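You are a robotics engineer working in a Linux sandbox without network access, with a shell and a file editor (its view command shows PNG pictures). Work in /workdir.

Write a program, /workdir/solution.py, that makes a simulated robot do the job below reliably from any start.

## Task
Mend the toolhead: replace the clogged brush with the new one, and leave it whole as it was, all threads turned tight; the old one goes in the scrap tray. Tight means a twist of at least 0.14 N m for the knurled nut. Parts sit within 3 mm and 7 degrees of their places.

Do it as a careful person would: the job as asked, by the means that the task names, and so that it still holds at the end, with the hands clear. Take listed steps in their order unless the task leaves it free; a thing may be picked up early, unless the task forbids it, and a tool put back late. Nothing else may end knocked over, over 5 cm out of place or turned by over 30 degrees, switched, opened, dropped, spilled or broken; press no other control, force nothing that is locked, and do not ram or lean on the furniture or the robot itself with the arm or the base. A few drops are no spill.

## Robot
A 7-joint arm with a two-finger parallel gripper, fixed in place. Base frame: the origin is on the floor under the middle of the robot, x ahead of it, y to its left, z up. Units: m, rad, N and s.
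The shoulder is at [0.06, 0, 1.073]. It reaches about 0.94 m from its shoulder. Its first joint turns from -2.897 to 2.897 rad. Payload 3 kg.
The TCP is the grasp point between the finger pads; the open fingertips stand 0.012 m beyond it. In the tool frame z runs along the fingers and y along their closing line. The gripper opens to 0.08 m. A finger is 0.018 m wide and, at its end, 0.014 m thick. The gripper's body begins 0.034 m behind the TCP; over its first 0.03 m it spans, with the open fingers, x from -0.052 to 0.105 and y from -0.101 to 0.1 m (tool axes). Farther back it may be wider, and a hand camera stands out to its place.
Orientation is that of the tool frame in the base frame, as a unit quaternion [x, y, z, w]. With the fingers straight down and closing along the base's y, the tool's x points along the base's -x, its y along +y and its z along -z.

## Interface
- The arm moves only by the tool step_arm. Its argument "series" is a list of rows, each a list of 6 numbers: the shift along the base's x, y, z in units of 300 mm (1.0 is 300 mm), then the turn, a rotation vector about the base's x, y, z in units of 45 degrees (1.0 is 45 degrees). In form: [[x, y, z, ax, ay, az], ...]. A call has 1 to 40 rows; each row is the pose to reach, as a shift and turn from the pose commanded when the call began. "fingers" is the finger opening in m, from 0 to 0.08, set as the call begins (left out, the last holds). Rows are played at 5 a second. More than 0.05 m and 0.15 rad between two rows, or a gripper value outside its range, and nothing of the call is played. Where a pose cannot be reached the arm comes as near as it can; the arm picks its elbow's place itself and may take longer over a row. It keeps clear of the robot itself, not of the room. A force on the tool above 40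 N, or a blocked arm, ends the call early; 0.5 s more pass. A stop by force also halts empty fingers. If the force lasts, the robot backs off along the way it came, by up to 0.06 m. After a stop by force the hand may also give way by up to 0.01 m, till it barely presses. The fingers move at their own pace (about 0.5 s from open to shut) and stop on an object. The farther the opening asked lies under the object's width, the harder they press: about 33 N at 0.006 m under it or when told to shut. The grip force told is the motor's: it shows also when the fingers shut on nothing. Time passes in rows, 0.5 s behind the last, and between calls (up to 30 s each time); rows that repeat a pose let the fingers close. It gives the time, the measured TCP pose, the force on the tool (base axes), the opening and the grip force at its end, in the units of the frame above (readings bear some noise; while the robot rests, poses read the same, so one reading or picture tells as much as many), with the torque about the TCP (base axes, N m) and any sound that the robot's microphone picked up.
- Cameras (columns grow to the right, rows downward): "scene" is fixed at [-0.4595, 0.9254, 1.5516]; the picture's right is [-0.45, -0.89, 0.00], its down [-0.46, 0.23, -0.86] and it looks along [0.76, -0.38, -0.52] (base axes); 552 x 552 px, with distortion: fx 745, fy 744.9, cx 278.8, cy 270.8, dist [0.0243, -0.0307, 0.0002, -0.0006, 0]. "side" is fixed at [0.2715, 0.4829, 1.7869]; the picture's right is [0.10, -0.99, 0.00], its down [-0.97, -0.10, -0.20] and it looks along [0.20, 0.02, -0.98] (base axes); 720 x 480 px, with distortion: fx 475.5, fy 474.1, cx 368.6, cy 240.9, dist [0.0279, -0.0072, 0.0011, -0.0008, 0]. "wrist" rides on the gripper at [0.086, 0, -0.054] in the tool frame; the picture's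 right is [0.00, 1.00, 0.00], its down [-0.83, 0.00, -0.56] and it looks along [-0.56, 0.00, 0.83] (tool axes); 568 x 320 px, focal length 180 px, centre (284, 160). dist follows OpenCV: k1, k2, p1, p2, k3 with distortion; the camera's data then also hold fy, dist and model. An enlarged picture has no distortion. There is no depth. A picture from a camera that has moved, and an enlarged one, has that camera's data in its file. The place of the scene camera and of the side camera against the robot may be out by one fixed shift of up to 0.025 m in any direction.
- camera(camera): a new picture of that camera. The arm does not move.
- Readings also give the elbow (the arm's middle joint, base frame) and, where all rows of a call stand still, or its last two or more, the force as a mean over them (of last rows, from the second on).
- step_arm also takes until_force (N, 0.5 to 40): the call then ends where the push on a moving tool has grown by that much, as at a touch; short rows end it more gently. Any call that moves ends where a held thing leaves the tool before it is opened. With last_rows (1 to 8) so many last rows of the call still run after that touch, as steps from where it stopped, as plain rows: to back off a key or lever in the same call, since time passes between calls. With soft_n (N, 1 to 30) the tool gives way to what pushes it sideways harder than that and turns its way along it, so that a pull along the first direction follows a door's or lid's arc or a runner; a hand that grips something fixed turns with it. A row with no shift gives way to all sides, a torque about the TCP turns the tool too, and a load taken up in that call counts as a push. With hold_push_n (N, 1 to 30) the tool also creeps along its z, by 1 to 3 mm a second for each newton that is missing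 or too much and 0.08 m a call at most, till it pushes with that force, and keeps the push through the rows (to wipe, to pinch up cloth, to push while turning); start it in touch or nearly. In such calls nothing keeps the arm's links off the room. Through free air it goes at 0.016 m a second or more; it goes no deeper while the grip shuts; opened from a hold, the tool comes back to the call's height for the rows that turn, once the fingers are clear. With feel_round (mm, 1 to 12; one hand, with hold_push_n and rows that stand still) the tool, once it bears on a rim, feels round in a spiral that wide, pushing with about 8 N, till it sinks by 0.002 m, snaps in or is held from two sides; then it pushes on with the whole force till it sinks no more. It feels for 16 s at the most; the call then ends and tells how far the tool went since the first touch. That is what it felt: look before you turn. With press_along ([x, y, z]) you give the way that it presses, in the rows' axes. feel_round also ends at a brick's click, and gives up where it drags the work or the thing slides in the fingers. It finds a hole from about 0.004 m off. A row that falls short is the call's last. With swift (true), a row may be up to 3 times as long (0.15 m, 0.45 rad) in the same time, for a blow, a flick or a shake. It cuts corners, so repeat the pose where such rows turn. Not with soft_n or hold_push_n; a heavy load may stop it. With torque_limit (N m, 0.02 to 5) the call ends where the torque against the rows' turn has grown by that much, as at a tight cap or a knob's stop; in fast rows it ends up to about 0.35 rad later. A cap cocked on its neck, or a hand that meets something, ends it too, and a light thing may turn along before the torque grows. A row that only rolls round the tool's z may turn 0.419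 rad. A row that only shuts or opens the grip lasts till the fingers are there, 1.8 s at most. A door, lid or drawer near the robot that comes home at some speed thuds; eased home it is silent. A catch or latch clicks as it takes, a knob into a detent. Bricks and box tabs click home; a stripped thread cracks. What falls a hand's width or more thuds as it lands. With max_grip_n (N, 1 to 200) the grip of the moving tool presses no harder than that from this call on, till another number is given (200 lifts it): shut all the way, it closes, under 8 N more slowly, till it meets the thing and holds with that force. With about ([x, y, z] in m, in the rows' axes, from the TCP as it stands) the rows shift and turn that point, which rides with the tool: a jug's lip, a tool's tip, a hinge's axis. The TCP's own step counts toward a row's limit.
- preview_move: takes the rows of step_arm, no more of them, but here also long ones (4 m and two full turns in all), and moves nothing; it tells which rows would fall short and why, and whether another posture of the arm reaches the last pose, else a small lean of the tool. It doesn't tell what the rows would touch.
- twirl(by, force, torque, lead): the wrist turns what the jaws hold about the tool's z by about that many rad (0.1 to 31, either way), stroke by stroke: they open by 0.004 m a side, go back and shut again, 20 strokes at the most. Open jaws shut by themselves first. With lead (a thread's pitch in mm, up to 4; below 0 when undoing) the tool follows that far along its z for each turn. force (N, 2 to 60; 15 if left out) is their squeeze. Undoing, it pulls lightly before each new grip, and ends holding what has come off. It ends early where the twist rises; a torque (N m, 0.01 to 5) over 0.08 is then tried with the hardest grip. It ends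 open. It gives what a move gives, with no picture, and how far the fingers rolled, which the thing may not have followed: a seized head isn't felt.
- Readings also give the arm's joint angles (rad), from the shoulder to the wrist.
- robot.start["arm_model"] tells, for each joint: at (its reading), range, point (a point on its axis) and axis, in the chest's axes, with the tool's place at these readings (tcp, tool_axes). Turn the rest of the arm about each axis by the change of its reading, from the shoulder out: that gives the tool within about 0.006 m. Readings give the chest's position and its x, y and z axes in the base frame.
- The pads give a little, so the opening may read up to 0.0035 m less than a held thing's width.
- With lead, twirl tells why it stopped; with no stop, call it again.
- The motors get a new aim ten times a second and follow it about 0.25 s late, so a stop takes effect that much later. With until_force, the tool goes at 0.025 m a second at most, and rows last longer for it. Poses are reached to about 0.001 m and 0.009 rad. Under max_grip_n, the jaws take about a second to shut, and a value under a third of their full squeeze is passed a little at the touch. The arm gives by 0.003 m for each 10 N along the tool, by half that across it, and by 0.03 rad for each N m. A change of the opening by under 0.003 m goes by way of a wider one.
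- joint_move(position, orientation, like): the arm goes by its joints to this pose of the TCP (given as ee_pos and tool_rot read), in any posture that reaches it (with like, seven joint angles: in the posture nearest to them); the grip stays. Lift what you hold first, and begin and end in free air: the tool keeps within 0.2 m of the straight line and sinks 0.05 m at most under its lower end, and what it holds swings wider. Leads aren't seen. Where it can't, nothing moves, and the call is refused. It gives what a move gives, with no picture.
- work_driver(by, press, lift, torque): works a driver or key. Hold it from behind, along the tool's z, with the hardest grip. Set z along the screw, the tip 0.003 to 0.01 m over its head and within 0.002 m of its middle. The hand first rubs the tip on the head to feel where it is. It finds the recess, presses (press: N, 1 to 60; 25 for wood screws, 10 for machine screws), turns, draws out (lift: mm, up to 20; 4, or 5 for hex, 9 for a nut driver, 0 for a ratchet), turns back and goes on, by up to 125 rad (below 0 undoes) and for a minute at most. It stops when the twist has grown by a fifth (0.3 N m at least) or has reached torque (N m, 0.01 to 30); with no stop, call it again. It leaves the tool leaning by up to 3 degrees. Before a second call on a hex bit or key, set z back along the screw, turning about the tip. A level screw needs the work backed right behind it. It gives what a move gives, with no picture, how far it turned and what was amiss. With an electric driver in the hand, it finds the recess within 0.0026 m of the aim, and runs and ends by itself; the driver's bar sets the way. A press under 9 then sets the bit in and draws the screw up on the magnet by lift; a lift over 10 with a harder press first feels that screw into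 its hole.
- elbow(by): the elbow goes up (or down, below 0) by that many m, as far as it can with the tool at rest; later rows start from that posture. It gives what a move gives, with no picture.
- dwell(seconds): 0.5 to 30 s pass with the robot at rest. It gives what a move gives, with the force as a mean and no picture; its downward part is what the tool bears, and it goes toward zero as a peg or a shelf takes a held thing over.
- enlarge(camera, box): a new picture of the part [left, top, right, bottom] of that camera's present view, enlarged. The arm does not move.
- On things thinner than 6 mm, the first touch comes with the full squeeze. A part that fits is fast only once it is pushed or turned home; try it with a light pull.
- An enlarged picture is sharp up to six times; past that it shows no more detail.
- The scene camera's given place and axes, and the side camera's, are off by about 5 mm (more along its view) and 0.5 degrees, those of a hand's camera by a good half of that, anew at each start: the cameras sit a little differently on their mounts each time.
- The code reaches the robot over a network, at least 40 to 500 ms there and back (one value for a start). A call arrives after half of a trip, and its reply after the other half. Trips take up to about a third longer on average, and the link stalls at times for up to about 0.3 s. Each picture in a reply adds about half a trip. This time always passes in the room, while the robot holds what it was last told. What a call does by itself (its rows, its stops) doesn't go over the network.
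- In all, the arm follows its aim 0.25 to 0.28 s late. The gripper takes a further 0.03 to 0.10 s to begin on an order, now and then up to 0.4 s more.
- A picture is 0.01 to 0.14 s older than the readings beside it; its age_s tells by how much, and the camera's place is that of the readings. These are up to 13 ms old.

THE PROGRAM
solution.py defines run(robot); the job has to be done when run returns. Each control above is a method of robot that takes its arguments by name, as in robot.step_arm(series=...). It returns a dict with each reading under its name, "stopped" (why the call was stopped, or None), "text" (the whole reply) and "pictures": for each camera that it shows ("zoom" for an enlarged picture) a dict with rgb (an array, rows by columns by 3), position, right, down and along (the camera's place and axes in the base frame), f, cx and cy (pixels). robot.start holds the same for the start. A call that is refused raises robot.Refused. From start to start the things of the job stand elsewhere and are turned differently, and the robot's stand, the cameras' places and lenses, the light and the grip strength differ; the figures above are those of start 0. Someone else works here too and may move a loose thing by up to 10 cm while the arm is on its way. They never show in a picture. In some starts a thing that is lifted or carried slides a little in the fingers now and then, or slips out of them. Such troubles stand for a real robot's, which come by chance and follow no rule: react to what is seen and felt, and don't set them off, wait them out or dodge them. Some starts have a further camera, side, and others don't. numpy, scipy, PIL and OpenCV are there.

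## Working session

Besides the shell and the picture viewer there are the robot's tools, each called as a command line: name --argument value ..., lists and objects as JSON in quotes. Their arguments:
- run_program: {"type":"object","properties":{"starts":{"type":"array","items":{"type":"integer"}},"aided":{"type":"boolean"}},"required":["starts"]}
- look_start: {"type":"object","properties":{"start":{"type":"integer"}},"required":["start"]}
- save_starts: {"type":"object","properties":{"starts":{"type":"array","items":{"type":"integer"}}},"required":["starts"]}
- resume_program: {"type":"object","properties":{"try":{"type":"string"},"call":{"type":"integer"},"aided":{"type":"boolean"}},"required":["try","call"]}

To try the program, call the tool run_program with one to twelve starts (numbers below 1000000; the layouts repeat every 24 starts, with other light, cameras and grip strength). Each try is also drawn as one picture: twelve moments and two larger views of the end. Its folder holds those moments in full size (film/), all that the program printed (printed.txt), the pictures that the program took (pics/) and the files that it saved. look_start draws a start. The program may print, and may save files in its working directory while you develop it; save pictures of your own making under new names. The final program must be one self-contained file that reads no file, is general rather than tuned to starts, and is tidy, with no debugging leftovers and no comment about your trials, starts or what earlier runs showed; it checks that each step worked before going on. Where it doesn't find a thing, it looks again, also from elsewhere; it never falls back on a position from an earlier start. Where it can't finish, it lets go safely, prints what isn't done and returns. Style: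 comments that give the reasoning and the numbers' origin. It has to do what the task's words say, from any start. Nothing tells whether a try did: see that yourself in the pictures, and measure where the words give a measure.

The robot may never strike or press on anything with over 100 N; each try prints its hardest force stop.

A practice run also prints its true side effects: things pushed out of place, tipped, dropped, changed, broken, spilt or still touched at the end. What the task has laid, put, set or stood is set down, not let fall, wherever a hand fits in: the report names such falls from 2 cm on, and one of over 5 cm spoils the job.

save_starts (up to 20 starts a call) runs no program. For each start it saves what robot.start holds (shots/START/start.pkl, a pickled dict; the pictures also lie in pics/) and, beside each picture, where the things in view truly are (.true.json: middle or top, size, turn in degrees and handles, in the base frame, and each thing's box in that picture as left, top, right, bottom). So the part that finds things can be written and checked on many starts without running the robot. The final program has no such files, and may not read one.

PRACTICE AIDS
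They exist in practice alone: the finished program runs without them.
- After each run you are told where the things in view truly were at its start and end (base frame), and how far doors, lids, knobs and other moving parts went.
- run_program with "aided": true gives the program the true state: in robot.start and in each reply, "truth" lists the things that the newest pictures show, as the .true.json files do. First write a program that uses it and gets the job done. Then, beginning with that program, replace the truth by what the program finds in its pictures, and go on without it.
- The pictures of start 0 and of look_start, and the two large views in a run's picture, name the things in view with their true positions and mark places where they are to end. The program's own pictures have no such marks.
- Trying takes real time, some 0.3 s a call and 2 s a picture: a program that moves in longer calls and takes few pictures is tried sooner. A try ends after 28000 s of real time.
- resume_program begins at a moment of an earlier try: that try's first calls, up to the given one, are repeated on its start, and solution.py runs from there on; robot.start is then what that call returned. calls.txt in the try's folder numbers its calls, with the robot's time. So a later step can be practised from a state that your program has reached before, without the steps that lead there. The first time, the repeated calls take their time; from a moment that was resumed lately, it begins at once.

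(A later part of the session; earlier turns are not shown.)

```bash
cd /workdir; ls; wc -l src/*.py; cat build.sh; cat src/hooks.py
```

```text
build.sh
dev.py
drops.pkl
e1.py
f1.py
gt.py
lib.py
montage.py
old
pics
reheld.py
rims.py
runs
shots
show.sh
solution.py
src
start0
sub.py
t1.py
t2.py
t3.py
tables.pkl
tr.py
   192 src/arm.py
   165 src/hooks.py
   606 src/job.py
   471 src/scene.py
   353 src/shapes.py
   396 src/vision.py
  2183 total
cd /workdir; cat src/vision.py src/shapes.py src/arm.py src/scene.py src/job.py > solution.py
[ "$1" = dev ] && cat src/hooks.py >> solution.py
python -c "import ast;ast.parse(open('solution.py').read())"; wc -l solution.py


# ======================= DEV HOOKS =======================
import pickle, time, traceback, sys, os
np.set_printoptions(precision=4, suppress=True, linewidth=220)
LOG = []; SHEET = []; TRUTH = {}; LAST = {}; STATE = {'step': None, 'count': {}}
NAMES = {'cap':'storage cap','nut':'knurled nut','old brush':'clogged brush','new brush':'new brush','block':'brush block','tray':'scrap tray','dock':'toolhead body','buffer':'rubber buffer','sleeve':'brass sleeve'}
class Spy:
    def __init__(s, robot): s._r = robot; s.start = robot.start; s.Refused = robot.Refused; s.n = 0; s.t = 0; s.drop = None; s.pos = None
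    def __getattr__(s, name):
        f = getattr(s._r, name)
        def g(**k):
            if s.drop and name == 'step_arm' and s.pos is not None:
                hit = [i for i, row in enumerate(k['series']) if s.drop({'ee_pos': s.pos + .3 * np.array(row[:3])})]
                if hit: k['series'] = k['series'][:hit[0] + 1]
            r = f(**k); s.n += 1; s.t = r.get('t', s.t); s.pos = np.array(r['ee_pos']) if 'ee_pos' in r else s.pos
            if name == 'elbow': print('   #%d elbow' % s.n, r.get('elbow'), r.get('joint angles'), r.get('stopped'))
            for t in r.get('truth') or []:
                if 'centre' in t or t['name'] not in TRUTH or 'centre' not in TRUTH[t['name']]: TRUTH[t['name']] = t
            st = r.get('stopped'); extra = {q: r[q] for q in r if q in ('heard', 'fingers rolled', 'strokes') or q.startswith('out of')}
            if st or extra or name in ('twirl', 'dwell'):
                print('   #%d %s p=%s w=%.4f/%s F=%s' % (s.n, name, r.get('ee_pos'), r.get('grip_width', 0), r.get('grip_force'), r.get('mean force', r.get('ft_force'))), (st or '').replace('the force on the tool changed by as much as was asked', 'TOUCH').split('; the commanded')[0][:150], extra or '')
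            if s.drop and name == 'step_arm' and s.drop(r):
                s.drop = None; print('   #%d INJECTED DROP at' % s.n, r['ee_pos'])
                s._r.step_arm(series=[[0] * 6] * 3, fingers=min(r['grip_width'] + .012, .08)); s.n += 1
                r = s._r.step_arm(series=[[0] * 6] * 3, fingers=0); s.n += 1; r['stopped'] = 'the held thing left the tool'
            return r
        return g
_vinit = View.__init__
def _vi(s, picture, opening, error):
    _vinit(s, picture, opening, error); s.src = ({k: picture[k] for k in ('rgb', 'position', 'right', 'down', 'along', 'f', 'cx', 'cy')}, opening); s.no = SPY.n
View.__init__ = _vi
def _draw(view, shape, pose, tag, others=()):
    im = np.clip(view.rgb, 0, 255).astype('u1').copy()
    if pose is not None:
        for p in outline(view, shape, pose, others)[2]: cv2.circle(im, tuple(np.round(p * 16).astype(int)), 8, (255, 255, 0), -1, cv2.LINE_AA, 4)
    cv2.putText(im, '%d %s' % (view.no, tag), (3, 16), 0, .55, (255, 255, 255), 1, cv2.LINE_AA); SHEET.append(im)
def _terr(name, pose):
    t = TRUTH.get(NAMES[name])
    if not t or 'centre' not in t: return ''
    mid = {'dock': .043}.get(name, top_of(SHAPES[name]) / 2)
    return 'err %s tilt %.0f/%s' % (((pose.out([0, 0, mid]) - t['centre']) * 1e3).round(1), np.degrees(np.arccos(np.clip(pose.axis[2], -1, 1))), t.get('tilt'))
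_fh, _rc = fit_held, ring_colour
def fit_held(view, shape, held):
    r = _fh(view, shape, held); LAST['held'] = (view, shape, held, r); return r
def ring_colour(*a):
    r = _rc(*a); LAST.setdefault('rc', []).append(r); return r
def _pk(o):
    if isinstance(o, View): return ('view', o.src[0], o.src[1], o.camera.p, o.camera.R, o.no)
    if isinstance(o, Pose): return ('pose', o.p, o.R)
    if isinstance(o, Piece): return ('piece', o.__dict__)
    if isinstance(o, (list, tuple)): return [_pk(x) for x in o]
    if isinstance(o, dict): return {k: _pk(v) for k, v in o.items()}
    return o
def _wrap(cls, name, after):
    f = getattr(cls, name)
    def g(s, *a, **k):
        r = f(s, *a, **k); after(s, r, *a, **k); return r
    g.__name__ = name; setattr(cls, name, g)
_accept = Scene.accept
def accept(s, parts, views, P, sup):
    name = next(iter(parts)); old = s.places[name]; LAST['rc'] = []; others = s.in_hand() + s.bodies(parts)
    r = _accept(s, parts, views, P, sup)
    print('  #%d %s %s %s sup %.2f %s d=%s' % (SPY.n, 'measure' if len(views) == 1 else 'locate', name, 'ok' if r else 'NO', sup, np.round(LAST['rc'], 2) if LAST['rc'] else '', ((P.p - old.p) * 1e3).round(1)), _terr(name, P))
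    for v in views: _draw(v, s.shape_of(parts), P, '%s %.2f' % (name, sup), others)
    LOG.append(('measure', name, _pk((views, old, P, sup, others, parts)), dict(TRUTH))); return r
Scene.accept = accept
def _a_held(s, r):
    view, shape, held, (P, sup) = LAST['held']
    sw = lambda h: np.arctan2(h.axis[0], -h.axis[2])
    print('  #%d held %s sup %.2f dfoot=%s swing %.3f side %.3f' % (SPY.n, s.name, sup, ((P.p - held.p) * 1e3).round(1), sw(P) - sw(held), P.axis[1]), _terr(s.name, view.tool * P))
    _draw(view, shape, view.tool * P, 'held %s %.2f' % (s.name, sup)); LOG.append(('held', s.name, _pk(LAST['held']), dict(TRUTH)))
_view = Arm.view
def _v(s, points=None):
    v = _view(s, points); LAST['view'] = v; return v
Arm.view = _v
def _a_glance(s, r, view):
    errs = {n: _terr(n, p) for n, p in s.places.items() if n in ('block', 'tray', 'cap', 'nut')}
    off = {n: e for n, e in errs.items() if e and np.abs(np.array(e[5:e.index(']')].split(), float)[:2]).max() > 5}
    if r or off: print('  #%d glance moved=%s' % (SPY.n, r), off)
    LOG.append(('glance', None, _pk((view, s.places, s.in_hand())), dict(TRUTH)))
def _a_floor(s, r, name, views, around, radius, grain):
    print('  #%d on_floor %s r=%.3f' % (SPY.n, name, radius), [(middle_of(SHAPES[name], p).round(3).tolist(), _terr(name, p)) for p in r[:4]])
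    for v in views[-2:]: _draw(v, SHAPES[name], r[0] if r else None, 'floor ' + name)
    LOG.append(('floor', name, _pk((views, s.places, s.lost, around, radius, grain)), dict(TRUTH)))
def _a_posts(s, r, name, views):
    print('  #%d on_posts %s' % (SPY.n, name), [(middle_of(SHAPES[name], p).round(3).tolist(), _terr(name, p)) for p in r[:4]])
    LOG.append(('posts', name, _pk((views, s.places, s.lost)), dict(TRUTH)))
def _a_approach(s, r, *a): print('  #%d at %s yaw %.0f (rel %.0f) tilt %.0f slack %.3f' % (SPY.n, r[:3], np.degrees(r[3]), np.degrees(r[3] - s.arm.bearing(r)), np.degrees(r[4]), s.arm.slack(r)))
def _a_lower(s, r, foot, *a, **k): print('  #%d lowered %s off' % (SPY.n, s.name), (((s.arm.pose * s.held).p - foot) * 1e3).round(1))
def _a_shut(s, r, name, *a): print('  #%d shut %s w %.4f' % (SPY.n, list(s.load), s.arm.opening), s.held.p, s.held.axis.round(2))
def _a_head(s, r): print('  error', (s.arm.error * 1e3).round(1), {n: (p.p.round(4), _terr(n, p)) for n, p in s.places.items() if n in ('dock', 'tray', 'block', 'new brush')}); LOG.append(('table', None, _pk((s.table.views, s.table.z, s.arm.shoulder, s.places)), dict(TRUTH)))
_best = Scene.best
def best(s, stances, *a):
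    r = _best(s, stances, *a)
    if r[1] is not None and r[0] > 1 and len(stances) > 2: print('     best cost %.1f' % r[0], r[1])
    return r
Scene.best = best
for _n, _f in (('measure_held', _a_held), ('glance', _a_glance), ('on_floor', _a_floor), ('on_posts', _a_posts), ('approach', _a_approach), ('lower', _a_lower), ('shut', _a_shut), ('measure_toolhead', _a_head)): _wrap(Job, _n, _f)
_next = Job.next_step
def next_step(s):
    step = _next(s)
    label = 'end' if step is None else step.func.__name__ + ' ' + step.args[0] if isinstance(step, partial) else step.__name__ + (' ' + s.name if s.load and step.__name__ in ('park', 'lay_handy') else '')
    print('== %s call %d t %.0f real %.0f cpu %.0f' % (label, SPY.n, SPY.t, time.time() - T0, time.process_time()), 'lost %s' % s.lost if s.lost else '')
    STATE['count'][label] = STATE['count'].get(label, 0) + 1; STATE.setdefault('steps', []).append(label)
    SPY.drop = None
    for lab, nth, cond in PLAN:
        if lab == label and nth == STATE['count'][label]: SPY.drop = partial(cond, s, s.arm.pose.p.copy())
    return step
Job.next_step = next_step
def moved(d):       # drop once the hand has gone that far sideways with its load
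    return lambda s, p0, r: bool(s.load) and np.hypot(*(np.array(r['ee_pos']) - p0)[:2]) > d
def lifted(d):      # drop once the load is that high over where it was gripped
    def f(s, p0, r):
        if not s.load: return False
        return r['ee_pos'][2] - LAST.setdefault(('z', id(f)), s.arm.pose.p[2]) > d
    return f
def at_once(s, p0, r): return bool(s.load)
PLANS = {k: [('brush_in', 1, moved(d))] for k, d in {127: .08, 134: .06, 135: .05, 136: .1, 137: .04, 138: .07, 139: .03, 140: .09}.items()}
HIGH = {141, 142, 143, 144}
_grip_at = Handling.grip_at
def grip_at(s, name, pose, yaw, tilt):
    r = _grip_at(s, name, pose, yaw, tilt)
    if name == 'buffer' and STATE['key'] in HIGH and STATE['count'].get('take buffer') == 1: r[2] += .020
    return r
Handling.grip_at = grip_at
FORCE = {}
_plan_grip = Handling.plan_grip
def plan_grip(s, name):
    pose, skew = s.places[name], FORCE.get(STATE['key'])
    if skew and is_level(pose) and STATE['count'].get('take ' + name, 0) <= STATE.setdefault('forced', STATE['count'].get('take ' + name, 0)):
        r = first_easy(s.lying_grip(name, pose, tilt, [skew, -skew, np.pi + skew, np.pi - skew], s.together(name)) for tilt in ((0.8, 0.5, 0) if STATE['key'] % 2 else (0, .5)))
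        print('     forced askew', r)
        if r is not None: return r
    return _plan_grip(s, name)
Handling.plan_grip = plan_grip
PLAN = []
_work = Job.work
def work(s):
    try: _work(s)
    except Exception:
        traceback.print_exc(file=sys.stdout); raise
Job.work = work
_run = run
def run(robot):
    global SPY, T0, PLAN
    SPY = Spy(robot); T0 = time.time()
    out = sys.stdout; sys.stdout = open('log.txt', 'w', buffering=1); last = 'END'
    key = int(os.getcwd().split('start')[-1].split('_')[0]); PLAN = PLANS.get(key, []); STATE['key'] = key
    print('key', key, PLAN and [p[:2] for p in PLAN])
    try: _run(SPY)
    except Exception as e:
        traceback.print_exc(file=sys.stdout); last = 'EXC %r' % e
        try:
            print('FAILED at call', SPY.n); SPY.dwell(seconds=2)
            for c in ('wrist', 'scene'): SPY.camera(camera=c)
        except Exception: pass
    print('truth', {n: (t.get('centre'), t.get('tilt')) for n, t in TRUTH.items()}); print('real', time.time() - T0)
    sys.stdout.close(); sys.stdout = out
    print(last[:200], '|', ' | '.join(l.strip()[:90] for l in open('log.txt') if l.startswith(('Trouble', 'Stopping', 'Not done', 'The toolhead')))[:700])
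    pickle.dump(LOG, open('log.pkl', 'wb'))
    if SHEET:
        SHEET.extend([SHEET[0] * 0] * (-len(SHEET) % 4))
        for j in range(0, len(SHEET), 16):
            cv2.imwrite('sheet%d.jpg' % (j // 16), np.vstack([np.hstack(SHEET[i:i + 4]) for i in range(j, min(j + 16, len(SHEET)), 4)])[:, :, ::-1])
```

```bash
cd /workdir; cat src/scene.py
```

```text
# ---------------------------------------------------------------------------------------------
# What stands where, and how the hand gets about among it
# ---------------------------------------------------------------------------------------------

def cheapest(plans):
    """Of these plans, each (cost, stance), the one of least cost. Its stance is None if none can be done."""
    return min([(np.inf, None), *plans], key=lambda plan: plan[0])


def gap_between(points, shape, pose):
    """How near the nearest of the points is to a body; 0.1 m or more is all the same."""
    near = pose.into(points[np.linalg.norm(points - pose.p, axis=1) < 0.3])
    return min(piece.gaps(near).min(initial=0.1) for piece in shape)


def first_easy(plans):
    """The stance of the first plan that is easy, at a cost under 2, or else of the cheapest."""
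    tried = []
    for plan in plans:
        tried.append(plan)
        if plan[0] < 2:
            break
    return cheapest(tried)[1]


class Scene:
    def __init__(self, robot):
        self.arm = Arm(robot)
        self.table = None
        self.places = {}        # the pose of each thing that is not in the fingers
        self.lost = []          # the things whose pose is in doubt
        self.load = {}          # the parts in the fingers, each with its height along the first one
        self.held = None        # the first one's pose in the tool frame
        self.goal = None        # the stance that the present step works from
        self.shunned = []       # the stances from which a step has failed

    @property
    def name(self):
        return next(iter(self.load), None)

    @staticmethod
    def shape_of(parts):
        return [piece for name, height in parts.items() for piece in raised(SHAPES[name], height / MM)]

    def known(self, name):
        """Whether a thing is neither in the fingers nor lost."""
        return name in self.places and name not in self.lost

    def bodies(self, without=()):
        return [(SHAPES[name], pose) for name, pose in self.places.items() if name not in (*without, *self.lost)]

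    def in_hand(self, tool=None):
        return [(self.shape_of(self.load), (tool or self.arm.pose) * self.held)] if self.load else []

    def seat(self, name):
        return Pose(self.places["dock"].p + SEAT[name] * UP)

    def brush_tip(self):
        """The height of a brush's tip in the toolhead."""
        return self.seat("new brush").p[2] + BRUSH_LENGTH

    def on_head(self, name):
        pose = self.places.get(name)
        return pose is not None and pose.axis[2] > 0.9 and np.hypot(*(pose.p - self.places["dock"].p)[:2]) < 0.012

    def over(self, name, points):
        """Which points lie over the floor of the tray, the top of the block or the plate of the dock."""
        piece = SHAPES[name][0]
        return (np.abs(self.places[name].into(points)[..., :2]) < [piece.a, piece.b]).all(-1)

    def floor(self, points):
        """The points, set down on whatever lies under them."""
        z = np.full(len(points), self.table.z)
        for name, height in FLOORS.items():
            z[self.over(name, points)] += height
        return np.c_[points[:, :2], z]

    def threaded(self, brush):
        """The rings that are on a brush, from its collar up."""
        middles = {ring: self.middle_on(brush, ring) for ring in RINGS if self.known(ring) and brush in self.places}
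        on = [ring for ring, p in middles.items() if np.hypot(*p[:2]) < 6 * MM and 0.05 < p[2] < BRUSH_LENGTH]
        return sorted(on, key=lambda ring: middles[ring][2])

    def middle_on(self, brush, ring):
        """A ring's middle in the frame of a brush."""
        return self.places[brush].into(middle_of(RING, self.places[ring]))

    def riders(self, name):
        """The part and those that ride on it, each with its height along it once it is upright."""
        parts = {name: 0.0}
        if name in BRUSHES:
            parts.update(zip(self.threaded(name), RING_SEATS))
        elif name == "buffer" and self.known("sleeve"):
            if np.linalg.norm(self.places["sleeve"].p - self.places[name].out(12 * MM * UP)) < 5 * MM:
                parts["sleeve"] = 12 * MM
        return parts

    def together(self, name):
        """The things that stand on or in one another with this one, itself included."""
        here = self.places[name]
        if is_level(here):
            return [name, *self.threaded(name)]
        return [n for n, pose in self.places.items() if np.hypot(*(pose.p - here.p)[:2]) < BLOCK_HOLE + 4 * MM]

    def relocate(self, name, pose):
        """Notes a thing's new pose. What is in the block or the tray goes with it."""
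        old = self.places[name]
        if name in ("block", "tray"):
            pose = standing(*pose.p, old.yaw + wrap(2 * (pose.yaw - old.yaw)) / 2)
            for part, place in self.places.items():
                if part not in OBLONG and self.over(name, middle_of(SHAPES[part], place)):
                    self.places[part] = pose * old.inverse() * place
        self.places[name] = pose
        if name in self.lost:
            self.lost.remove(name)

    def lose(self, *names):
        self.lost += [name for name in names if name not in self.lost]

    # ----- choosing stances -----

    def swept(self, s):
        """Points on the hand and on its load."""
        return np.vstack([self.arm.hull(s), *(p for body in self.in_hand(tool_at(s)) for p in rims(*body))])

    def board_gaps(self, points):
        """The gap to the tall things (the leaflet, 0.27 m high): if they were upright, and as it leans back."""
        height = points[:, 2] - self.table.z
        gap = self.table.at(self.table.to_tall, points) + 2 * np.maximum(height - 0.27, 0)
        return gap.min(), (gap + 0.4 * height).min()

    def yaws(self, point):
        return self.arm.bearing(point) + self.arm.YAWS

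    def obstacles(self, ignore):
        """Points on the things. The hand comes from above, so each counts as a column down to the table."""
        tops = np.vstack([points for body in self.bodies(ignore) for points in rims(*body)])
        tops = np.unique(np.round(tops / (2 * MM)), axis=0) * 2 * MM
        points = np.vstack([tops - depth * UP for depth in np.arange(0, 0.17, 0.012)])
        return points[points[:, 2] > self.table.z]

    def awkwardness(self, s, things, opening):
        """The cost of a stance among these obstacles: under 2 it is easy, over 20 the hand touches something."""
        arm, high = self.arm, at_height(s, self.table.z + 0.27)
        slack = min(arm.ease(s), arm.ease(high), arm.ease(self.vantage(high)))
        if slack < 0:
            return np.inf
        hand_gap, *arm_gaps = (gap_between(things, *body) for body in arm.bodies(s, opening))
        # The hand feels a touch and stops, but the wrist and the forearm do not.
        if min(arm_gaps) < 2 * MM:
            return np.inf
        points = arm.hull(s)
        upright, leaning = self.board_gaps(points)
        gap, height = min(hand_gap, *arm_gaps, leaning), points[:, 2].min() - self.table.z
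        # 3 cm of room and of reach are plenty, and 1 cm over the table; then the shortest turn wins.
        lack = np.maximum([0.03 - gap, 0.3 * (0.04 - upright), 0.6 * (0.03 - slack), 0.01 - height], 0)
        failures = sum((np.abs(s - other) < [0.03, 0.03, 0.03, 0.6, 0.2]).all() for other in self.shunned)
        touches = hand_gap < 2 * MM or height < 0
        return lack @ lack / 0.01 ** 2 + 0.05 * abs(s[3] - arm.stance[3]) + 3 * failures + 20 * touches

    def best(self, stances, ignore, opening=0.07):
        """Of these stances the one with most room and reach, as (cost, stance)."""
        things = self.obstacles(ignore)
        return cheapest((self.awkwardness(s, things, opening), s) for s in stances)

    def parking(self):
        """Bare spots for the held part where the hand (0.12 m round) has room: the best first, 6 cm or more apart."""
        table, arm = self.table, self.arm
        spots = table.spots((table.to_clutter > 0.04) & (table.to_edge > 0.05))
        radius = np.linalg.norm((spots - arm.shoulder)[:, :2], axis=1)

        def nearer_than(room, point):
            return np.maximum(room - np.linalg.norm((spots - point)[:, :2], axis=1), 0)

        tall = self.name == "cap"
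        cost = np.linalg.norm(spots - self.places["dock"].p, axis=1)
        for other, pose in self.places.items():
            cost += 8 * nearer_than(0.19 if other in ("tray", "cap") else 0.21 if tall else 0.14, pose.p)
            if tall and other in OBLONG:
                # A hand that leans toward the robot has its wrist low, 0.2 m that way.
                cost += 4 * nearer_than(0.14, pose.p - 0.2 * heading(arm.bearing(pose.p)))
        # Round parts roll if they topple, so they are kept away from the table's edge and from the end of reach.
        for room in (table.at(table.to_edge, spots), 0.92 - radius):
            cost += 40 * np.maximum(0.22 - room, 0) ** 2
        cost += 8 * np.maximum(0.15 - table.at(table.to_tall, spots), 0)
        rest, chosen = spots[[k for k in cost.argsort() if 0.42 < radius[k] < 0.81]], []
        while len(rest) and len(chosen) < 30:
            chosen.append(rest[0])
            rest = rest[np.linalg.norm(rest - rest[0], axis=1) > 0.06]
        return chosen

    def aloft(self, s):
        """The stance, raised till the hand and its load pass 2 cm over a whole toolhead."""
        return at_height(s, s[2] + self.seat("cap").p[2] + top_of(CAP) + 0.02 - self.swept(s)[:, 2].min())

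    @staticmethod
    def vantage(s):
        """A leaning hand has its fingers in the camera's way, so it looks from a little behind."""
        return np.r_[s[:3] + 0.085 * np.sin(max(s[4], 0)) * heading(s[3]), s[3:]]

    def lookout(self, point, side):
        """A stance from which the camera sees the point at a slant, looking that many rad off the arm's bearing."""
        bearing = self.arm.bearing(point)
        s = self.aloft(stance(point - 0.07 * heading(bearing + side), bearing + side, 0))
        # Nearer than 0.38 m to the shoulder the arm folds onto itself.
        s[:3] += max(0.38 - np.linalg.norm((s[:3] - self.arm.shoulder)[:2]), 0) * heading(bearing)
        for _ in range(40):
            if self.arm.slack(s) > 0.01 and self.board_gaps(self.swept(s))[1] > 0.03:
                break
            s[:3] -= 0.01 * heading(bearing)
        return s

    def travel(self, goal):
        """Rises, goes over everything and ends aloft over goal; nearer to the robot where need be."""
        arm = self.arm
        z = max(self.aloft(arm.stance + k * (goal - arm.stance))[2] for k in (0, 0.5, 1))
        start, end = at_height(arm.stance, max(z, arm.pose.p[2])), at_height(goal, z)
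        least = min(arm.ease(start), arm.ease(end), 0.01) - MM

        def drawn_in(s, radius):
            out = (s[:3] - arm.shoulder)[:2]
            return np.r_[arm.shoulder[:2] + out * min(1, radius / np.linalg.norm(out)), s[2:]]

        def margin(route):
            steps = [a + k * (b - a) for a, b in zip(route, route[1:]) for k in np.linspace(0, 1, 13)]
            return min(min(arm.ease(s) - least, self.board_gaps(self.swept(s))[1] - 0.025, 0) for s in steps)

        # The outermost route that is free wins, since that keeps the load over the table.
        routes = [[start, drawn_in(start, r), drawn_in(end, r), end] for r in (1.0, *np.arange(0.78, 0.53, -0.04))]
        for s in max(routes, key=margin):
            if np.abs(s - arm.stance).max() > 4 * MM:
                arm.move(s)
        if z - self.aloft(goal)[2] > 0.02:
            arm.move(self.aloft(goal))

    def approach(self, planner, *things):
        """Goes to look at the stance that planner gives, and plans anew while things turn out to have moved.

        If there is no such stance, the things that it is for will be looked for anew.
        """
        for _ in range(5):
            self.goal = planner()
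            if self.goal is None:
                self.lose(*things)
                raise Trouble(f"the {next(iter(things), 'place')} is out of reach")
            self.travel(self.vantage(self.goal))
            if not self.glance(self.arm.view()):
                return self.goal
        raise Trouble("the things keep moving")

    # ----- finding and measuring things -----

    def survey(self, camera):
        """Maps the table from above and finds the dock, the tray and the block."""
        arm = self.arm
        # The fixed camera points at the work, which gives the first bearing to look in.
        eye, along = np.array(camera["position"]), np.array(camera["along"])
        ahead = arm.bearing(eye + along * (arm.shoulder[2] - 0.3 - eye[2]) / along[2])
        height = arm.shoulder[2] + 0.05
        arm.move(at_height(arm.stance, max(height, arm.pose.p[2])))
        views = []
        for bearings in ((-0.36, 0, 0.36), (0.7, 0.18, -0.18, -0.7), (-1.1, -1.5, 1.1, 1.5)):
            for bearing in ahead + np.array(bearings):
                point = [*(arm.shoulder + 0.55 * heading(bearing))[:2], height]
                arm.move(stance(point, (ahead + bearing) / 2, 0.3), pace=0.04)
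                views.append(arm.view())
            table = self.table = Table(views, arm.shoulder)
            # The things show as islands in the bare table.
            islands = table.top & (table.to_clutter < 0.012) & ndimage.binary_dilation(table.bare, iterations=16)
            self.places = {}
            for name in OBLONG:
                for pose in search(views, name, resting(name, False), table.spots(islands), table.CELL)[:1]:
                    self.places[name] = fit_resting(views, SHAPES[name], pose, 8 * MM)[0]
            if len(self.places) == len(OBLONG):
                return
        raise Trouble("not found on the table: " + ", ".join(n for n in OBLONG if n not in self.places))

    def measure_toolhead(self):
        """Looks at the dock from all round, which gives its place, the table's height and the camera's error."""
        arm, table, dock = self.arm, self.table, self.places["dock"]
        bearing = arm.bearing(dock.p)
        views = []
        # Yaw, tilt and height over the table. Two heights and a strong lean pin down the camera's depth.
        for yaw, tilt, height in ((0.0, 0.0, 0.33), (-0.9, 0.0, 0.22), (0.7, 0.0, 0.22), (2.2, 0.0, 0.22),
                                  (2.6, 0.8, 0.25), (3.1, 0.3, 0.38)):
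            s = self.vantage(stance(dock.p + height * UP, bearing + yaw, tilt))
            while arm.slack(s) < 0.005:
                s[:3] -= 0.01 * heading(bearing)
            arm.move(s, pace=0.04)
            views.append(arm.view(np.vstack(rims(DOCK, dock)) * 1.25 - 0.25 * dock.p))
        table.views.append(arm.view())
        dock, error, fit = calibrate(views, dock)
        # The dock's edges are all sharp, and every height is taken from it, so it has to fit better than the rest.
        if fit < 0.78:
            raise Trouble("the dock could not be measured")
        self.places["dock"], table.z, arm.error = dock, dock.p[2], error
        for view in table.views:
            view.camera = view.given.varied(error)
        for name in ("tray", "block"):
            rough = standing(*self.places[name].p[:2], table.z, self.places[name].yaw)
            self.places[name] = fit_resting(table.views, SHAPES[name], rough, 20 * MM)[0]
        for name in ("cap", "nut", *RINGS, "old brush"):
            self.places[name] = self.seat(name)
        self.places["new brush"] = max(self.holes(), key=lambda hole: sum(
            scan(view, NEW_BRUSH[1:], [hole], grid(3 * MM, MM), MM).max() for view in table.views))
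        table.update(self.bodies())

    def holes(self):
        """The poses of a brush that stands in either hole of the block."""
        return [Pose(self.places["block"].out([side * BLOCK_HOLE, 0, BLOCK_SEAT])) for side in (1, -1)]

    def glance(self, view):
        """Checks the loose things that stand in view, since someone may have moved them. Tells whether one has."""
        moved = False
        for name in ("block", "tray", "cap", "nut"):
            old = self.places.get(name)
            if old is None or old.axis[2] < 0.9 or old.p[2] > self.table.z + 3 * MM:
                continue
            shape, others = SHAPES[name], self.in_hand() + self.bodies([name])
            before = support([view], shape, old, others)
            if before > 0.85:
                continue
            spots = old.p + grid(0.13, 4 * MM)
            spots = spots[self.table.at(self.table.to_edge, spots) > 0]
            for pose in search([view], name, resting(name, False), spots)[:1]:
                pose, fit = fit_resting([view], shape, pose, 6 * MM, others)
                # A shift of up to 4 pixels may be the camera's own error.
                shifted = np.linalg.norm(pose.p - old.p) * view.scale(pose.p) > 4
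                if fit > max(before + 0.15, SURE) and (shifted or before < 0.3):
                    self.relocate(name, pose)
                    moved |= shifted
        return moved

    def close_view(self, shape, pose, margin):
        points = np.vstack(rims(shape, pose))
        return self.arm.view(np.vstack([points + d for d in margin * np.vstack([np.eye(3), -np.eye(3)])]))

    def accept(self, parts, views, pose, fit):
        """Notes the pose of a stack if it fits the pictures, in outline and where need be in colour."""
        poses = {name: pose * Pose(height * UP) for name, height in parts.items()}
        others = self.in_hand() + self.bodies(parts)
        if "cap" in parts:      # its edges are faint, so its colour has a say
            fit += 0.3 * paleness(views, pose, others)
        others.append((self.shape_of(parts), pose))
        # Rubber shows its colour all over, but shiny brass on as little as a third.
        coloured = [ring_colour(views, name, poses[name], others) > least
                    for name, least in zip(RINGS, (0.45, 0.22)) if name in parts]
        # A single ring has so few edges that half of them can fit by chance.
        good = all(coloured) and fit > (0.68 if len(coloured) == len(parts) == 1 else SURE)
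        for name in poses if good else ():
            self.relocate(name, poses[name])
        return good

    def measure(self, name, within=6 * MM):
        """Measures a thing and its riders in an enlarged picture from where the hand is. Tells if it is there."""
        pose = self.places[name]
        parts = {name: 0.0} if is_level(pose) else self.riders(name)
        shape, others = self.shape_of(parts), self.in_hand() + self.bodies(parts)
        views = [self.close_view(shape, pose, 1.5 * within)]
        return self.accept(parts, views, *fit_resting(views, shape, pose, within, others))

    def require(self, name, within=6 * MM):
        """Measures a thing that has to be there. One that turns out to be farther off is measured once more."""
        if not (self.measure(name, within) or self.measure(name, 3 * within) and self.measure(name, within)):
            self.lose(*self.riders(name))
            raise Trouble(f"the {name} is not where it should be")

    def two_views(self, name, guess):
        """Enlarged pictures of a place from two sides, which give a thing's height and lean as well."""
        views = []
        for side in (1.0, -1.0):
            self.travel(self.lookout(middle_of(SHAPES[name], guess), side))
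            views.append(self.close_view(SHAPES[name], guess, 15 * MM))
        return views

    def identify(self, name, guess, views):
        """Fits a loose part either way up, and a brush with or without the rings. Tells whether it is there."""
        options = [({name: 0.0}, guess)]
        if name in ("cap", "nut") and np.hypot(*(guess.p - self.places["dock"].p)[:2]) > 0.012:
            options.append(({name: 0.0}, flipped(SHAPES[name], guess)))
        elif name in BRUSHES and set(RINGS) <= set(self.lost):
            options.append(({name: 0.0, **dict(zip(RINGS, RING_SEATS))}, guess))
        fits = [(parts, *fit_resting(views, self.shape_of(parts), pose, 8 * MM, self.in_hand() + self.bodies(parts),
                                     loose=name not in OBLONG)) for parts, pose in options]
        # The clear cap looks nearly the same upside down, but is far likelier to stand as it was carried.
        fits.sort(key=lambda fit: -fit[2] - (0.1 if name == "cap" else 0.05) * fit[1].axis[2])
        return any(self.accept(parts, views, pose, fit) for parts, pose, fit in fits if self.vacant(name, pose))

    def vacant(self, name, pose):
        """Whether a part in that pose is not just another thing that looks like it."""
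        family = BRUSHES if name in BRUSHES else RINGS if name in RINGS else ()
        taken = [self.places[other] for other in family if other != name and self.known(other)]
        if name in RINGS:      # a brush's collar is nearly as big as a ring, and reddish
            taken += [ring * Pose(-11 * MM * UP) for ring in self.collars()]
        shape = SHAPES[name]
        return all(np.linalg.norm(middle_of(shape, other) - middle_of(shape, pose)) > min(top_of(shape) / 2, 0.02)
                   for other in taken)

    def posts(self, name):
        """The poses of a part that sits on or in another thing, wholly or partly."""
        def along(start, length):
            return [start * Pose(height * UP) for height in np.arange(0, length, 2 * MM)]

        if name in RINGS:
            return [pose for collar in self.collars() for pose in along(collar, 0.056)]
        starts = [] if name in OBLONG else [self.seat(name)] + self.holes() * (name in BRUSHES)
        return [pose for start in starts for pose in along(start, 0.012)]

    def collars(self):
        """The poses of a ring that rests on the collar of either brush."""
        return [self.places[brush] * Pose(RING_SEATS[0] * UP) for brush in BRUSHES if self.known(brush)]

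    def on_posts(self, name, views):
        """The post that the part most likely is on by these pictures, if any, and the places where a ring hides."""
        shape, posts = SHAPES[name], [pose for pose in self.posts(name) if self.vacant(name, pose)]
        scores = [np.mean([scan(view, shape, [pose], grid(MM, MM), 2 * MM, self.bodies()).max() for view in views])
                  for pose in posts]
        found = [posts[np.argmax(scores)]] if max(scores, default=0) > 0.25 else []
        if name == "buffer":      # the sleeve may hide it, or have been lifted without it
            found += [self.places["sleeve"] * Pose(-12 * MM * UP)] if self.known("sleeve") else []
            found += self.collars()
        return [pose for pose in found if pose.p[2] > self.table.z - 4 * MM and self.vacant(name, pose)]

    def on_floor(self, name, views, around, radius, grain):
        """Where the thing may stand or lie by these pictures, within that radius of a point; the likeliest first."""
        table = self.table
        spots = around + grid(radius, grain)
        spots = spots[(table.at(table.to_edge, spots) > 0) & (table.at(table.to_tall, spots) > 0)]
        spots = np.c_[spots[:, :2], np.full(len(spots), table.z)] if name in OBLONG else self.floor(spots)
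        return search(views, name, resting(name, True), spots, grain, self.bodies())

    def find(self, name):
        """Looks for a lost thing: from all sides round its last place, then to the left and to the right."""
        last, tried = self.places[name].p, []
        for aside in (0, 0.25, -0.25):
            point, views = last + aside * heading(self.arm.bearing(last) + np.pi / 2), []
            # A part that falls from the hand's height can roll about 0.4 m.
            for sides, radius in (((1.0, -0.6), 0.2), ((2.2, 3.1), 0.42)):
                for side in sides:
                    self.travel(self.lookout(point, side))
                    views.append(self.arm.view())
                    self.glance(views[-1])
                    if name not in self.lost:
                        return
                if any(self.identify(name, guess, self.two_views(name, guess)) for guess in self.on_posts(name, views)):
                    return
                guesses = [guess for guess in self.on_floor(name, views, point, radius, 5 * MM)
                           if all(np.linalg.norm(guess.p - other.p) > 0.01 for other in tried)]
                for guess in guesses[:3]:
                    # The close pictures tell better how it lies, and whether its colours are right.
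                    close = self.two_views(name, guess)
                    for pose in self.on_floor(name, close, middle_of(SHAPES[name], guess), 18 * MM, 2 * MM)[:1]:
                        if self.identify(name, pose, close):
                            return
                    tried.append(guess)
        raise Hopeless(f"the {name} is nowhere to be seen")

    def measure_held(self):
        """Sees how the load lies in the fingers now, since it may have slid."""
        (shape, pose), = self.in_hand()
        view = self.close_view(shape, pose, 8 * MM)
        fits = [fit_held(view, shape, self.held)]
        # A long part can also slide toward its foot farther than one fit looks.
        if fits[0][1] < SURE:
            fits += [fit_held(view, shape, self.held * Pose(-slide * UP)) for slide in (0.018, 0.036)]
        held, fit = max(fits, key=lambda found: found[1])
        # Little else can lie between the fingers, so less support will do.
        if fit > 0.75 * SURE:
            self.held = held
```

```bash
cd /workdir; sed -n 1,310p src/job.py
```

```text
# ---------------------------------------------------------------------------------------------
# Taking and putting
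# ---------------------------------------------------------------------------------------------

@dataclass
class Grip:
    """How a part is gripped. The heights are the TCP's along the part, in mm, as it stands, lies or is upside down."""
    width: float
    standing: float
    lying: float
    upside_down: float = 0
    # For a standing part, the best first. Leaning lengthens the reach, most of all at about 0.9 rad.
    tilts: tuple = (0, 0.3, 0.55, 0.85)


GRIPS = {"cap": Grip(44 * MM, 78, 86, 25),
         # Held by its top, so that the palm stays over the brush's tip when the nut is on its thread.
         "nut": Grip(32 * MM, 46, 32, 6),
         # An upright hand meets the brush's tip before it gets down to the rings; leaning 50 degrees it holds both.
         "buffer": Grip(21 * MM, 12, 6, 0, (0.87,)),
         "sleeve": Grip(21 * MM, 12, 6, 0, (0.87,)),
         # Taken with the hand leaning back, it lies nearly level once the hand leans forward.
         "old brush": Grip(8 * MM, 90, 75, tilts=(-0.78, -0.65)),
         # By the shaft above the rings, which ride on its collar.
         "new brush": Grip(7 * MM, 99, 75)}


# At the end of its reach the arm gets less far down. Rings may then slide this far on the brush by themselves.
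SHORT = 18 * MM


def opened(width):
    """The opening that leaves 12 mm on each side of a thing that wide."""
    return min(width + 24 * MM, 0.08)


def askew(pose, yaw):
    """How far a part that lies is turned from the way in which the hand looks, either end first."""
    return wrap(2 * (direction_of(pose) - yaw)) / 2 if is_level(pose) else 0.0


def span(name, skew):
    """A part's width between fingers that are that far askew to it; they cover 30 mm of its length at most."""
    width, length, skew = GRIPS[name].width, top_of(SHAPES[name]), abs(skew)
    return min(width * np.cos(skew) + length * np.sin(skew), width / np.cos(skew) + 30 * MM * np.tan(skew))


class Handling(Scene):
    def lean(self):
        """The hand's tilt at which the held part is upright."""
        return np.arctan2(self.held.axis[0], -self.held.axis[2])

    def can_stand(self):
        """Whether the hand can lean far enough to stand its load upright, and holds it squarely."""
        return abs(self.lean()) < 1.05 and abs(self.held.axis[1]) < 0.2

    def grip_at(self, name, pose, yaw, tilt):
        """The stance that grips a part in that pose, the fingertips 1.5 mm or more over what it rests on."""
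        grip, length, skew = GRIPS[name], top_of(SHAPES[name]) / MM, askew(pose, yaw)
        if is_level(pose):
            height = grip.lying
            if name in BRUSHES:      # 22 mm beyond its rings' middles, or by its handle if only bristles are left there
                height = max([height, *(self.middle_on(name, ring)[2] / MM + 22 for ring in self.threaded(name))])
                height = height if height < 108 else 25
            elif heading(yaw) @ pose.axis < 0:      # near the end that the hand leans to
                height = length - height
            if abs(skew) < 0.22:
                yaw += skew
            elif length < 50:       # else the fingers would slide off a corner
                height = length / 2
        elif pose.axis[2] > 0:      # no deeper than leaves 3 mm between the palm and the part's top
            depth = (PALM - 3 * MM - grip.width / 2 * abs(np.sin(tilt))) / np.cos(tilt)
            height = max(grip.standing, length - depth / MM)
        else:
            height = grip.upside_down
        point = pose.out(height * MM * UP)
        lowest = self.floor(point[None])[0, 2] + (1.5 + 12 * np.cos(tilt) + 9 * abs(np.sin(tilt))) * MM
        return stance([*point[:2], max(point[2], lowest)], yaw, tilt)

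    def lying_grip(self, name, pose, tilt, turns, ignore=()):
        """The best grip on a part that lies, with the hand looking one of these turns away from its top."""
        top, limits = direction_of(pose), self.yaws(pose.p)
        yaws = np.add.outer(turns, top + 2 * np.pi * np.arange(-1, 2)).ravel()
        stances = [self.grip_at(name, pose, yaw, tilt) for yaw in yaws if limits[0] <= yaw <= limits[-1]]
        return self.best(stances, ignore, opened(span(name, askew(pose, top + turns[0]))))

    def raising_grip(self, name, pose, ignore=()):
        """Leaning 45 degrees toward the top of a part that lies, the hand can stand it up by leaning as far back."""
        return self.lying_grip(name, pose, 0.8, [0, np.pi] if name in RINGS else [0], ignore)

    def any_grips(self, name, pose, ignore):
        """Grips that only serve to lay a part somewhere else; askew ones get at what lies far off or by a wall."""
        for skew in (0, 0.45, 0.9, 1.4):
            for tilt in (0, 0.25, -0.25, 0.5, 0.8) if span(name, skew) < 0.066 else ():
                cost, s = self.lying_grip(name, pose, tilt, [skew, -skew, np.pi + skew, np.pi - skew], ignore)
                yield cost + skew, s

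    def plan_grip(self, name):
        """The best stance to take a part with, such that it can then be put where it belongs."""
        pose, ignore = self.places[name], self.together(name)
        tilts, opening = GRIPS[name].tilts, opened(GRIPS[name].width)
        if is_level(pose):
            cost, s = self.raising_grip(name, pose, ignore)
            return s if cost < 4 and name != "old brush" else first_easy(self.any_grips(name, pose, ignore))
        if pose.axis[2] < 0 and name not in RINGS:
            tilts = (-0.6,)       # to be laid on its side first
        elif name in RINGS and not any(name in self.threaded(brush) for brush in BRUSHES):
            tilts = (0.7, 0.5, 0.3, 0)      # more would bring the hand's body down on the table
        options = []
        for tilt in tilts:
            cost, s = self.best([self.grip_at(name, pose, yaw, tilt) for yaw in self.yaws(pose.p)], ignore, opening)
            if not self.on_head(name):
                point = self.seat(name).out(GRIPS[name].standing * MM * UP)
                cost += self.best([stance(point, yaw, tilt) for yaw in self.yaws(point)], self.together("dock"))[0]
            options.append((cost + 4 * abs(tilt - tilts[0]), s))
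        return cheapest(options)[1]

    def descend(self, goal, opening):
        """Comes down to a stance with the fingers that far open."""
        arm = self.arm
        arm.fingers(opening)
        arm.settle(at_height(goal, arm.pose.p[2]))
        if arm.slide(goal, stride=0.02) and arm.pose.p[2] - goal[2] > 4 * MM:
            raise Blocked("the hand met something on its way down")
        arm.settle(at_height(goal, max(goal[2], arm.pose.p[2] - MM)))

    def shut(self, name):
        """Shuts the fingers on a part, and checks its width; the pads give by up to 3.5 mm."""
        arm, pose = self.arm, self.places[name]
        skew = askew(pose, arm.stance[3])
        arm.fingers(0.0)
        if -4 * MM < arm.opening - GRIPS[name].width < 1.5 * MM:
            # The pads have centred it between them and squared it to their closing line.
            self.held = arm.pose.inverse() * pose.turned(-skew, arm.pose.p)
            if name in RINGS and self.held.axis[2] > 0:      # a ring is the same either way up
                self.held = flipped(RING, self.held)
            self.held = Pose(self.held.p * [1, 0, 1], tool_at(stance([0, 0, 0], 0, self.lean())).R.T)
        elif abs(skew) > 0.22 and arm.opening > 8 * MM:
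            self.held = arm.pose.inverse() * pose
        else:
            self.lose(*self.riders(name))
            raise Trouble(f"the fingers missed the {name}")
        self.hold(self.riders(name))

    def hold(self, parts):
        """Notes that these parts are in the fingers."""
        self.arm.gripped, self.load = self.arm.opening, parts
        for part in parts:
            del self.places[part]

    def grip(self, name):
        """Goes to a part and shuts the fingers on it."""
        goal = self.approach(lambda: self.plan_grip(name), name)
        self.require(name)
        pose = self.places[name]
        goal = self.grip_at(name, pose, *goal[3:])
        self.descend(goal, opened(span(name, askew(pose, goal[3]))))
        self.shut(name)

    def comes_free(self, twist=0.0):
        """Raises the held part by 1 cm, turning it, and weighs it. If the toolhead came along, it is set back.

        A part weighs under 0.7 N, and the toolhead, which only stands in its dock, over 2 N.
        """
        arm = self.arm
        before = arm.stance
        arm.move(before + [0, 0, 6 * MM, twist, 0], pace=1.5 * MM)
        # The last way is straight up, so that rubbing in the dock adds to the weight instead of hiding it.
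        arm.move(at_height(arm.stance, before[2] + 10 * MM), pace=3 * MM)
        if arm.load() < 1.3:
            return True
        arm.slide(at_height(arm.stance, before[2]))
        return False

    def lift(self):
        """Draws the load straight up and aloft, gently, since it has to come off or out of its post."""
        arm = self.arm
        start = arm.stance
        if arm.slide(self.aloft(start), force=6, stride=0.025):
            name = self.name
            arm.slide(start)
            self.let_go(arm.pose * self.held)
            raise Trouble(f"the {name} is caught")

    def take(self, name):
        self.grip(name)
        self.lift()

    def note(self, pose):
        """Notes that the load is out of the fingers, in that pose."""
        for part, height in self.load.items():
            self.places[part] = pose * Pose(height * UP)
        self.load = {}

    def open(self, pose):
        self.arm.fingers(opened(max(GRIPS[self.name].width, self.arm.opening)))
        self.note(pose)

    def let_go(self, pose):
        self.open(pose)
        self.arm.move(self.aloft(self.arm.stance), pace=0.015)

    def leave(self, pose, within=6 * MM):
        """Lets go, and looks whether the parts are where they were put. If not, they will be searched for."""
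        arm, name, load = self.arm, self.name, self.load
        self.let_go(pose)
        if abs(arm.stance[4]) > 0.4:
            self.travel(self.lookout(middle_of(SHAPES[name], pose), 0.8))
        if self.measure(name, within):
            return
        # A light part can cling to a finger and come up with it. Then the fingers shut on it again.
        arm.fingers(0.0)
        if arm.opening > GRIPS[name].width / 2:
            self.hold(load)
            raise Trouble(f"the {name} clung to a finger")
        arm.fingers(opened(GRIPS[name].width))
        self.lose(*load)
        raise Trouble(f"the {name} is not where it was put")

    def upright(self, foot, yaw):
        """The stance that stands the held part upright with its foot there."""
        return stance(foot - tool_at(stance([0, 0, 0], yaw, self.lean())).R @ self.held.p, yaw, self.lean())

    def plan_upright(self, feet, ignore=()):
        """A stance that stands the held part on one of these points, the first if that is easy."""
        opening = opened(GRIPS[self.name].width)
        return first_easy(self.best([self.upright(foot, yaw) for yaw in self.yaws(foot)], ignore, opening)
                          for foot in feet)

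    def lower(self, foot, mouth, slack=4 * MM, tip=None):
        """Lowers the held part till it rests with its foot at that point, or no more than slack over it.

        It is lined up over the height mouth. tip is the height of a brush's tip that the palm must not meet.
        """
        arm, yaw = self.arm, self.arm.stance[3]

        def aim(offset=np.zeros(3)):
            self.measure_held()
            return self.upright(foot + offset, yaw)

        goal = aim()
        arm.settle(at_height(goal, arm.pose.p[2]))
        over = goal[2] + mouth - foot[2] + 0.012
        if arm.pose.p[2] > over + 0.02:
            arm.slide(at_height(goal, over), stride=0.06)
            goal = aim()
        # Where it catches on a rim, it is raised a little and tried 1.8 mm to each side.
        for side in range(5):
            arm.settle(at_height(goal, arm.pose.p[2]))
            bottom = max(goal[2] - 16 * MM, goal[2] + self.table.z + 2 * MM - arm.hull(goal)[:, 2].min())
            if tip and abs(goal[4]) < 0.75:
                bottom = max(bottom, tip + 2 * MM - PALM / np.cos(goal[4]))
            while arm.slack(at_height(goal, bottom)) < 0 and bottom < goal[2] + SHORT:
                bottom += MM
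            arm.slide(at_height(goal, bottom))
            rest = arm.pose.p[2] - goal[2]
            # A sleeve that has lost its buffer goes 12 mm deeper; the look after letting go will show that.
            if rest < -14.5 * MM:
                raise Trouble(f"the {self.name} finds nothing to rest on")
            # No rim stops the cap 12 to 40 mm short, so then it has slid that far in the fingers.
            if rest < max(slack, bottom - goal[2] + 2 * MM) or self.name == "cap" and 0.012 < rest < 0.04:
                return
            if self.name == "cap" and abs(foot[2] + rest - self.brush_tip()) < 5 * MM:
                self.held = flipped(CAP, self.held)
                raise Trouble("the cap stops on the brush's tip, so its closed end is down")
            arm.slide(at_height(arm.stance, arm.pose.p[2] + 4 * MM), force=6)
            goal = aim(1.8 * MM * heading(yaw + side * np.pi / 2))
        raise Trouble(f"the {self.name} does not go down")

    def park(self):
        """Stands the held part on the table."""
        goal = self.approach(lambda: self.plan_upright(self.parking()))
        foot = self.floor((tool_at(goal) * self.held).p[None])[0]
        self.lower(foot, foot[2], slack=8 * MM)
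        self.leave(Pose(foot), 14 * MM)

    def lay(self, spots, drawback, into=()):
        """Lays the held part on its side at one of the floor points that spots gives.

        drawback gives the cost of its lying in a pose. into names the thing that it is laid in, if any.
        """
        arm, name = self.arm, self.name
        self.measure_held()

        def laid(spot, yaw):
            # A brush is let down foot first, 10 degrees off level, which keeps the hand over the tray's rim.
            tilt = self.lean() - np.sign(self.lean()) * (1.4 if name in BRUSHES else np.pi / 2)
            part = tool_at(stance([0, 0, 0], yaw, tilt)) * self.held
            lowest = np.vstack(rims(self.shape_of(self.load), part))[:, 2].min()
            s = stance(spot - [*middle_of(SHAPES[name], part)[:2], lowest], yaw, tilt)
            s[2] += max(spot[2] + 2 * MM - arm.hull(s)[:, 2].min(), 0)
            return s, lying(name, direction_of(part)).moved(spot)

        def plan(spot):
            ways = [laid(spot, yaw) for yaw in self.yaws(spot)]
            return cheapest((self.best([s], into, opened(arm.opening))[0] + drawback(pose), s) for s, pose in ways)

        goal = self.approach(lambda: first_easy(map(plan, spots())), *into)
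        for thing in into:
            self.require(thing, 8 * MM)
        middle = middle_of(SHAPES[name], tool_at(goal) * self.held)
        spot = min(spots(), key=lambda point: np.linalg.norm(point - middle))
        self.measure_held()
        goal, pose = laid(spot, goal[3])
        arm.settle(at_height(goal, arm.pose.p[2]))
        if not arm.slide(at_height(goal, goal[2] + 0.025), stride=0.06):
            arm.slide(at_height(goal, goal[2] - 3 * MM), force=2.5)
        if arm.pose.p[2] - goal[2] > 0.012:
```

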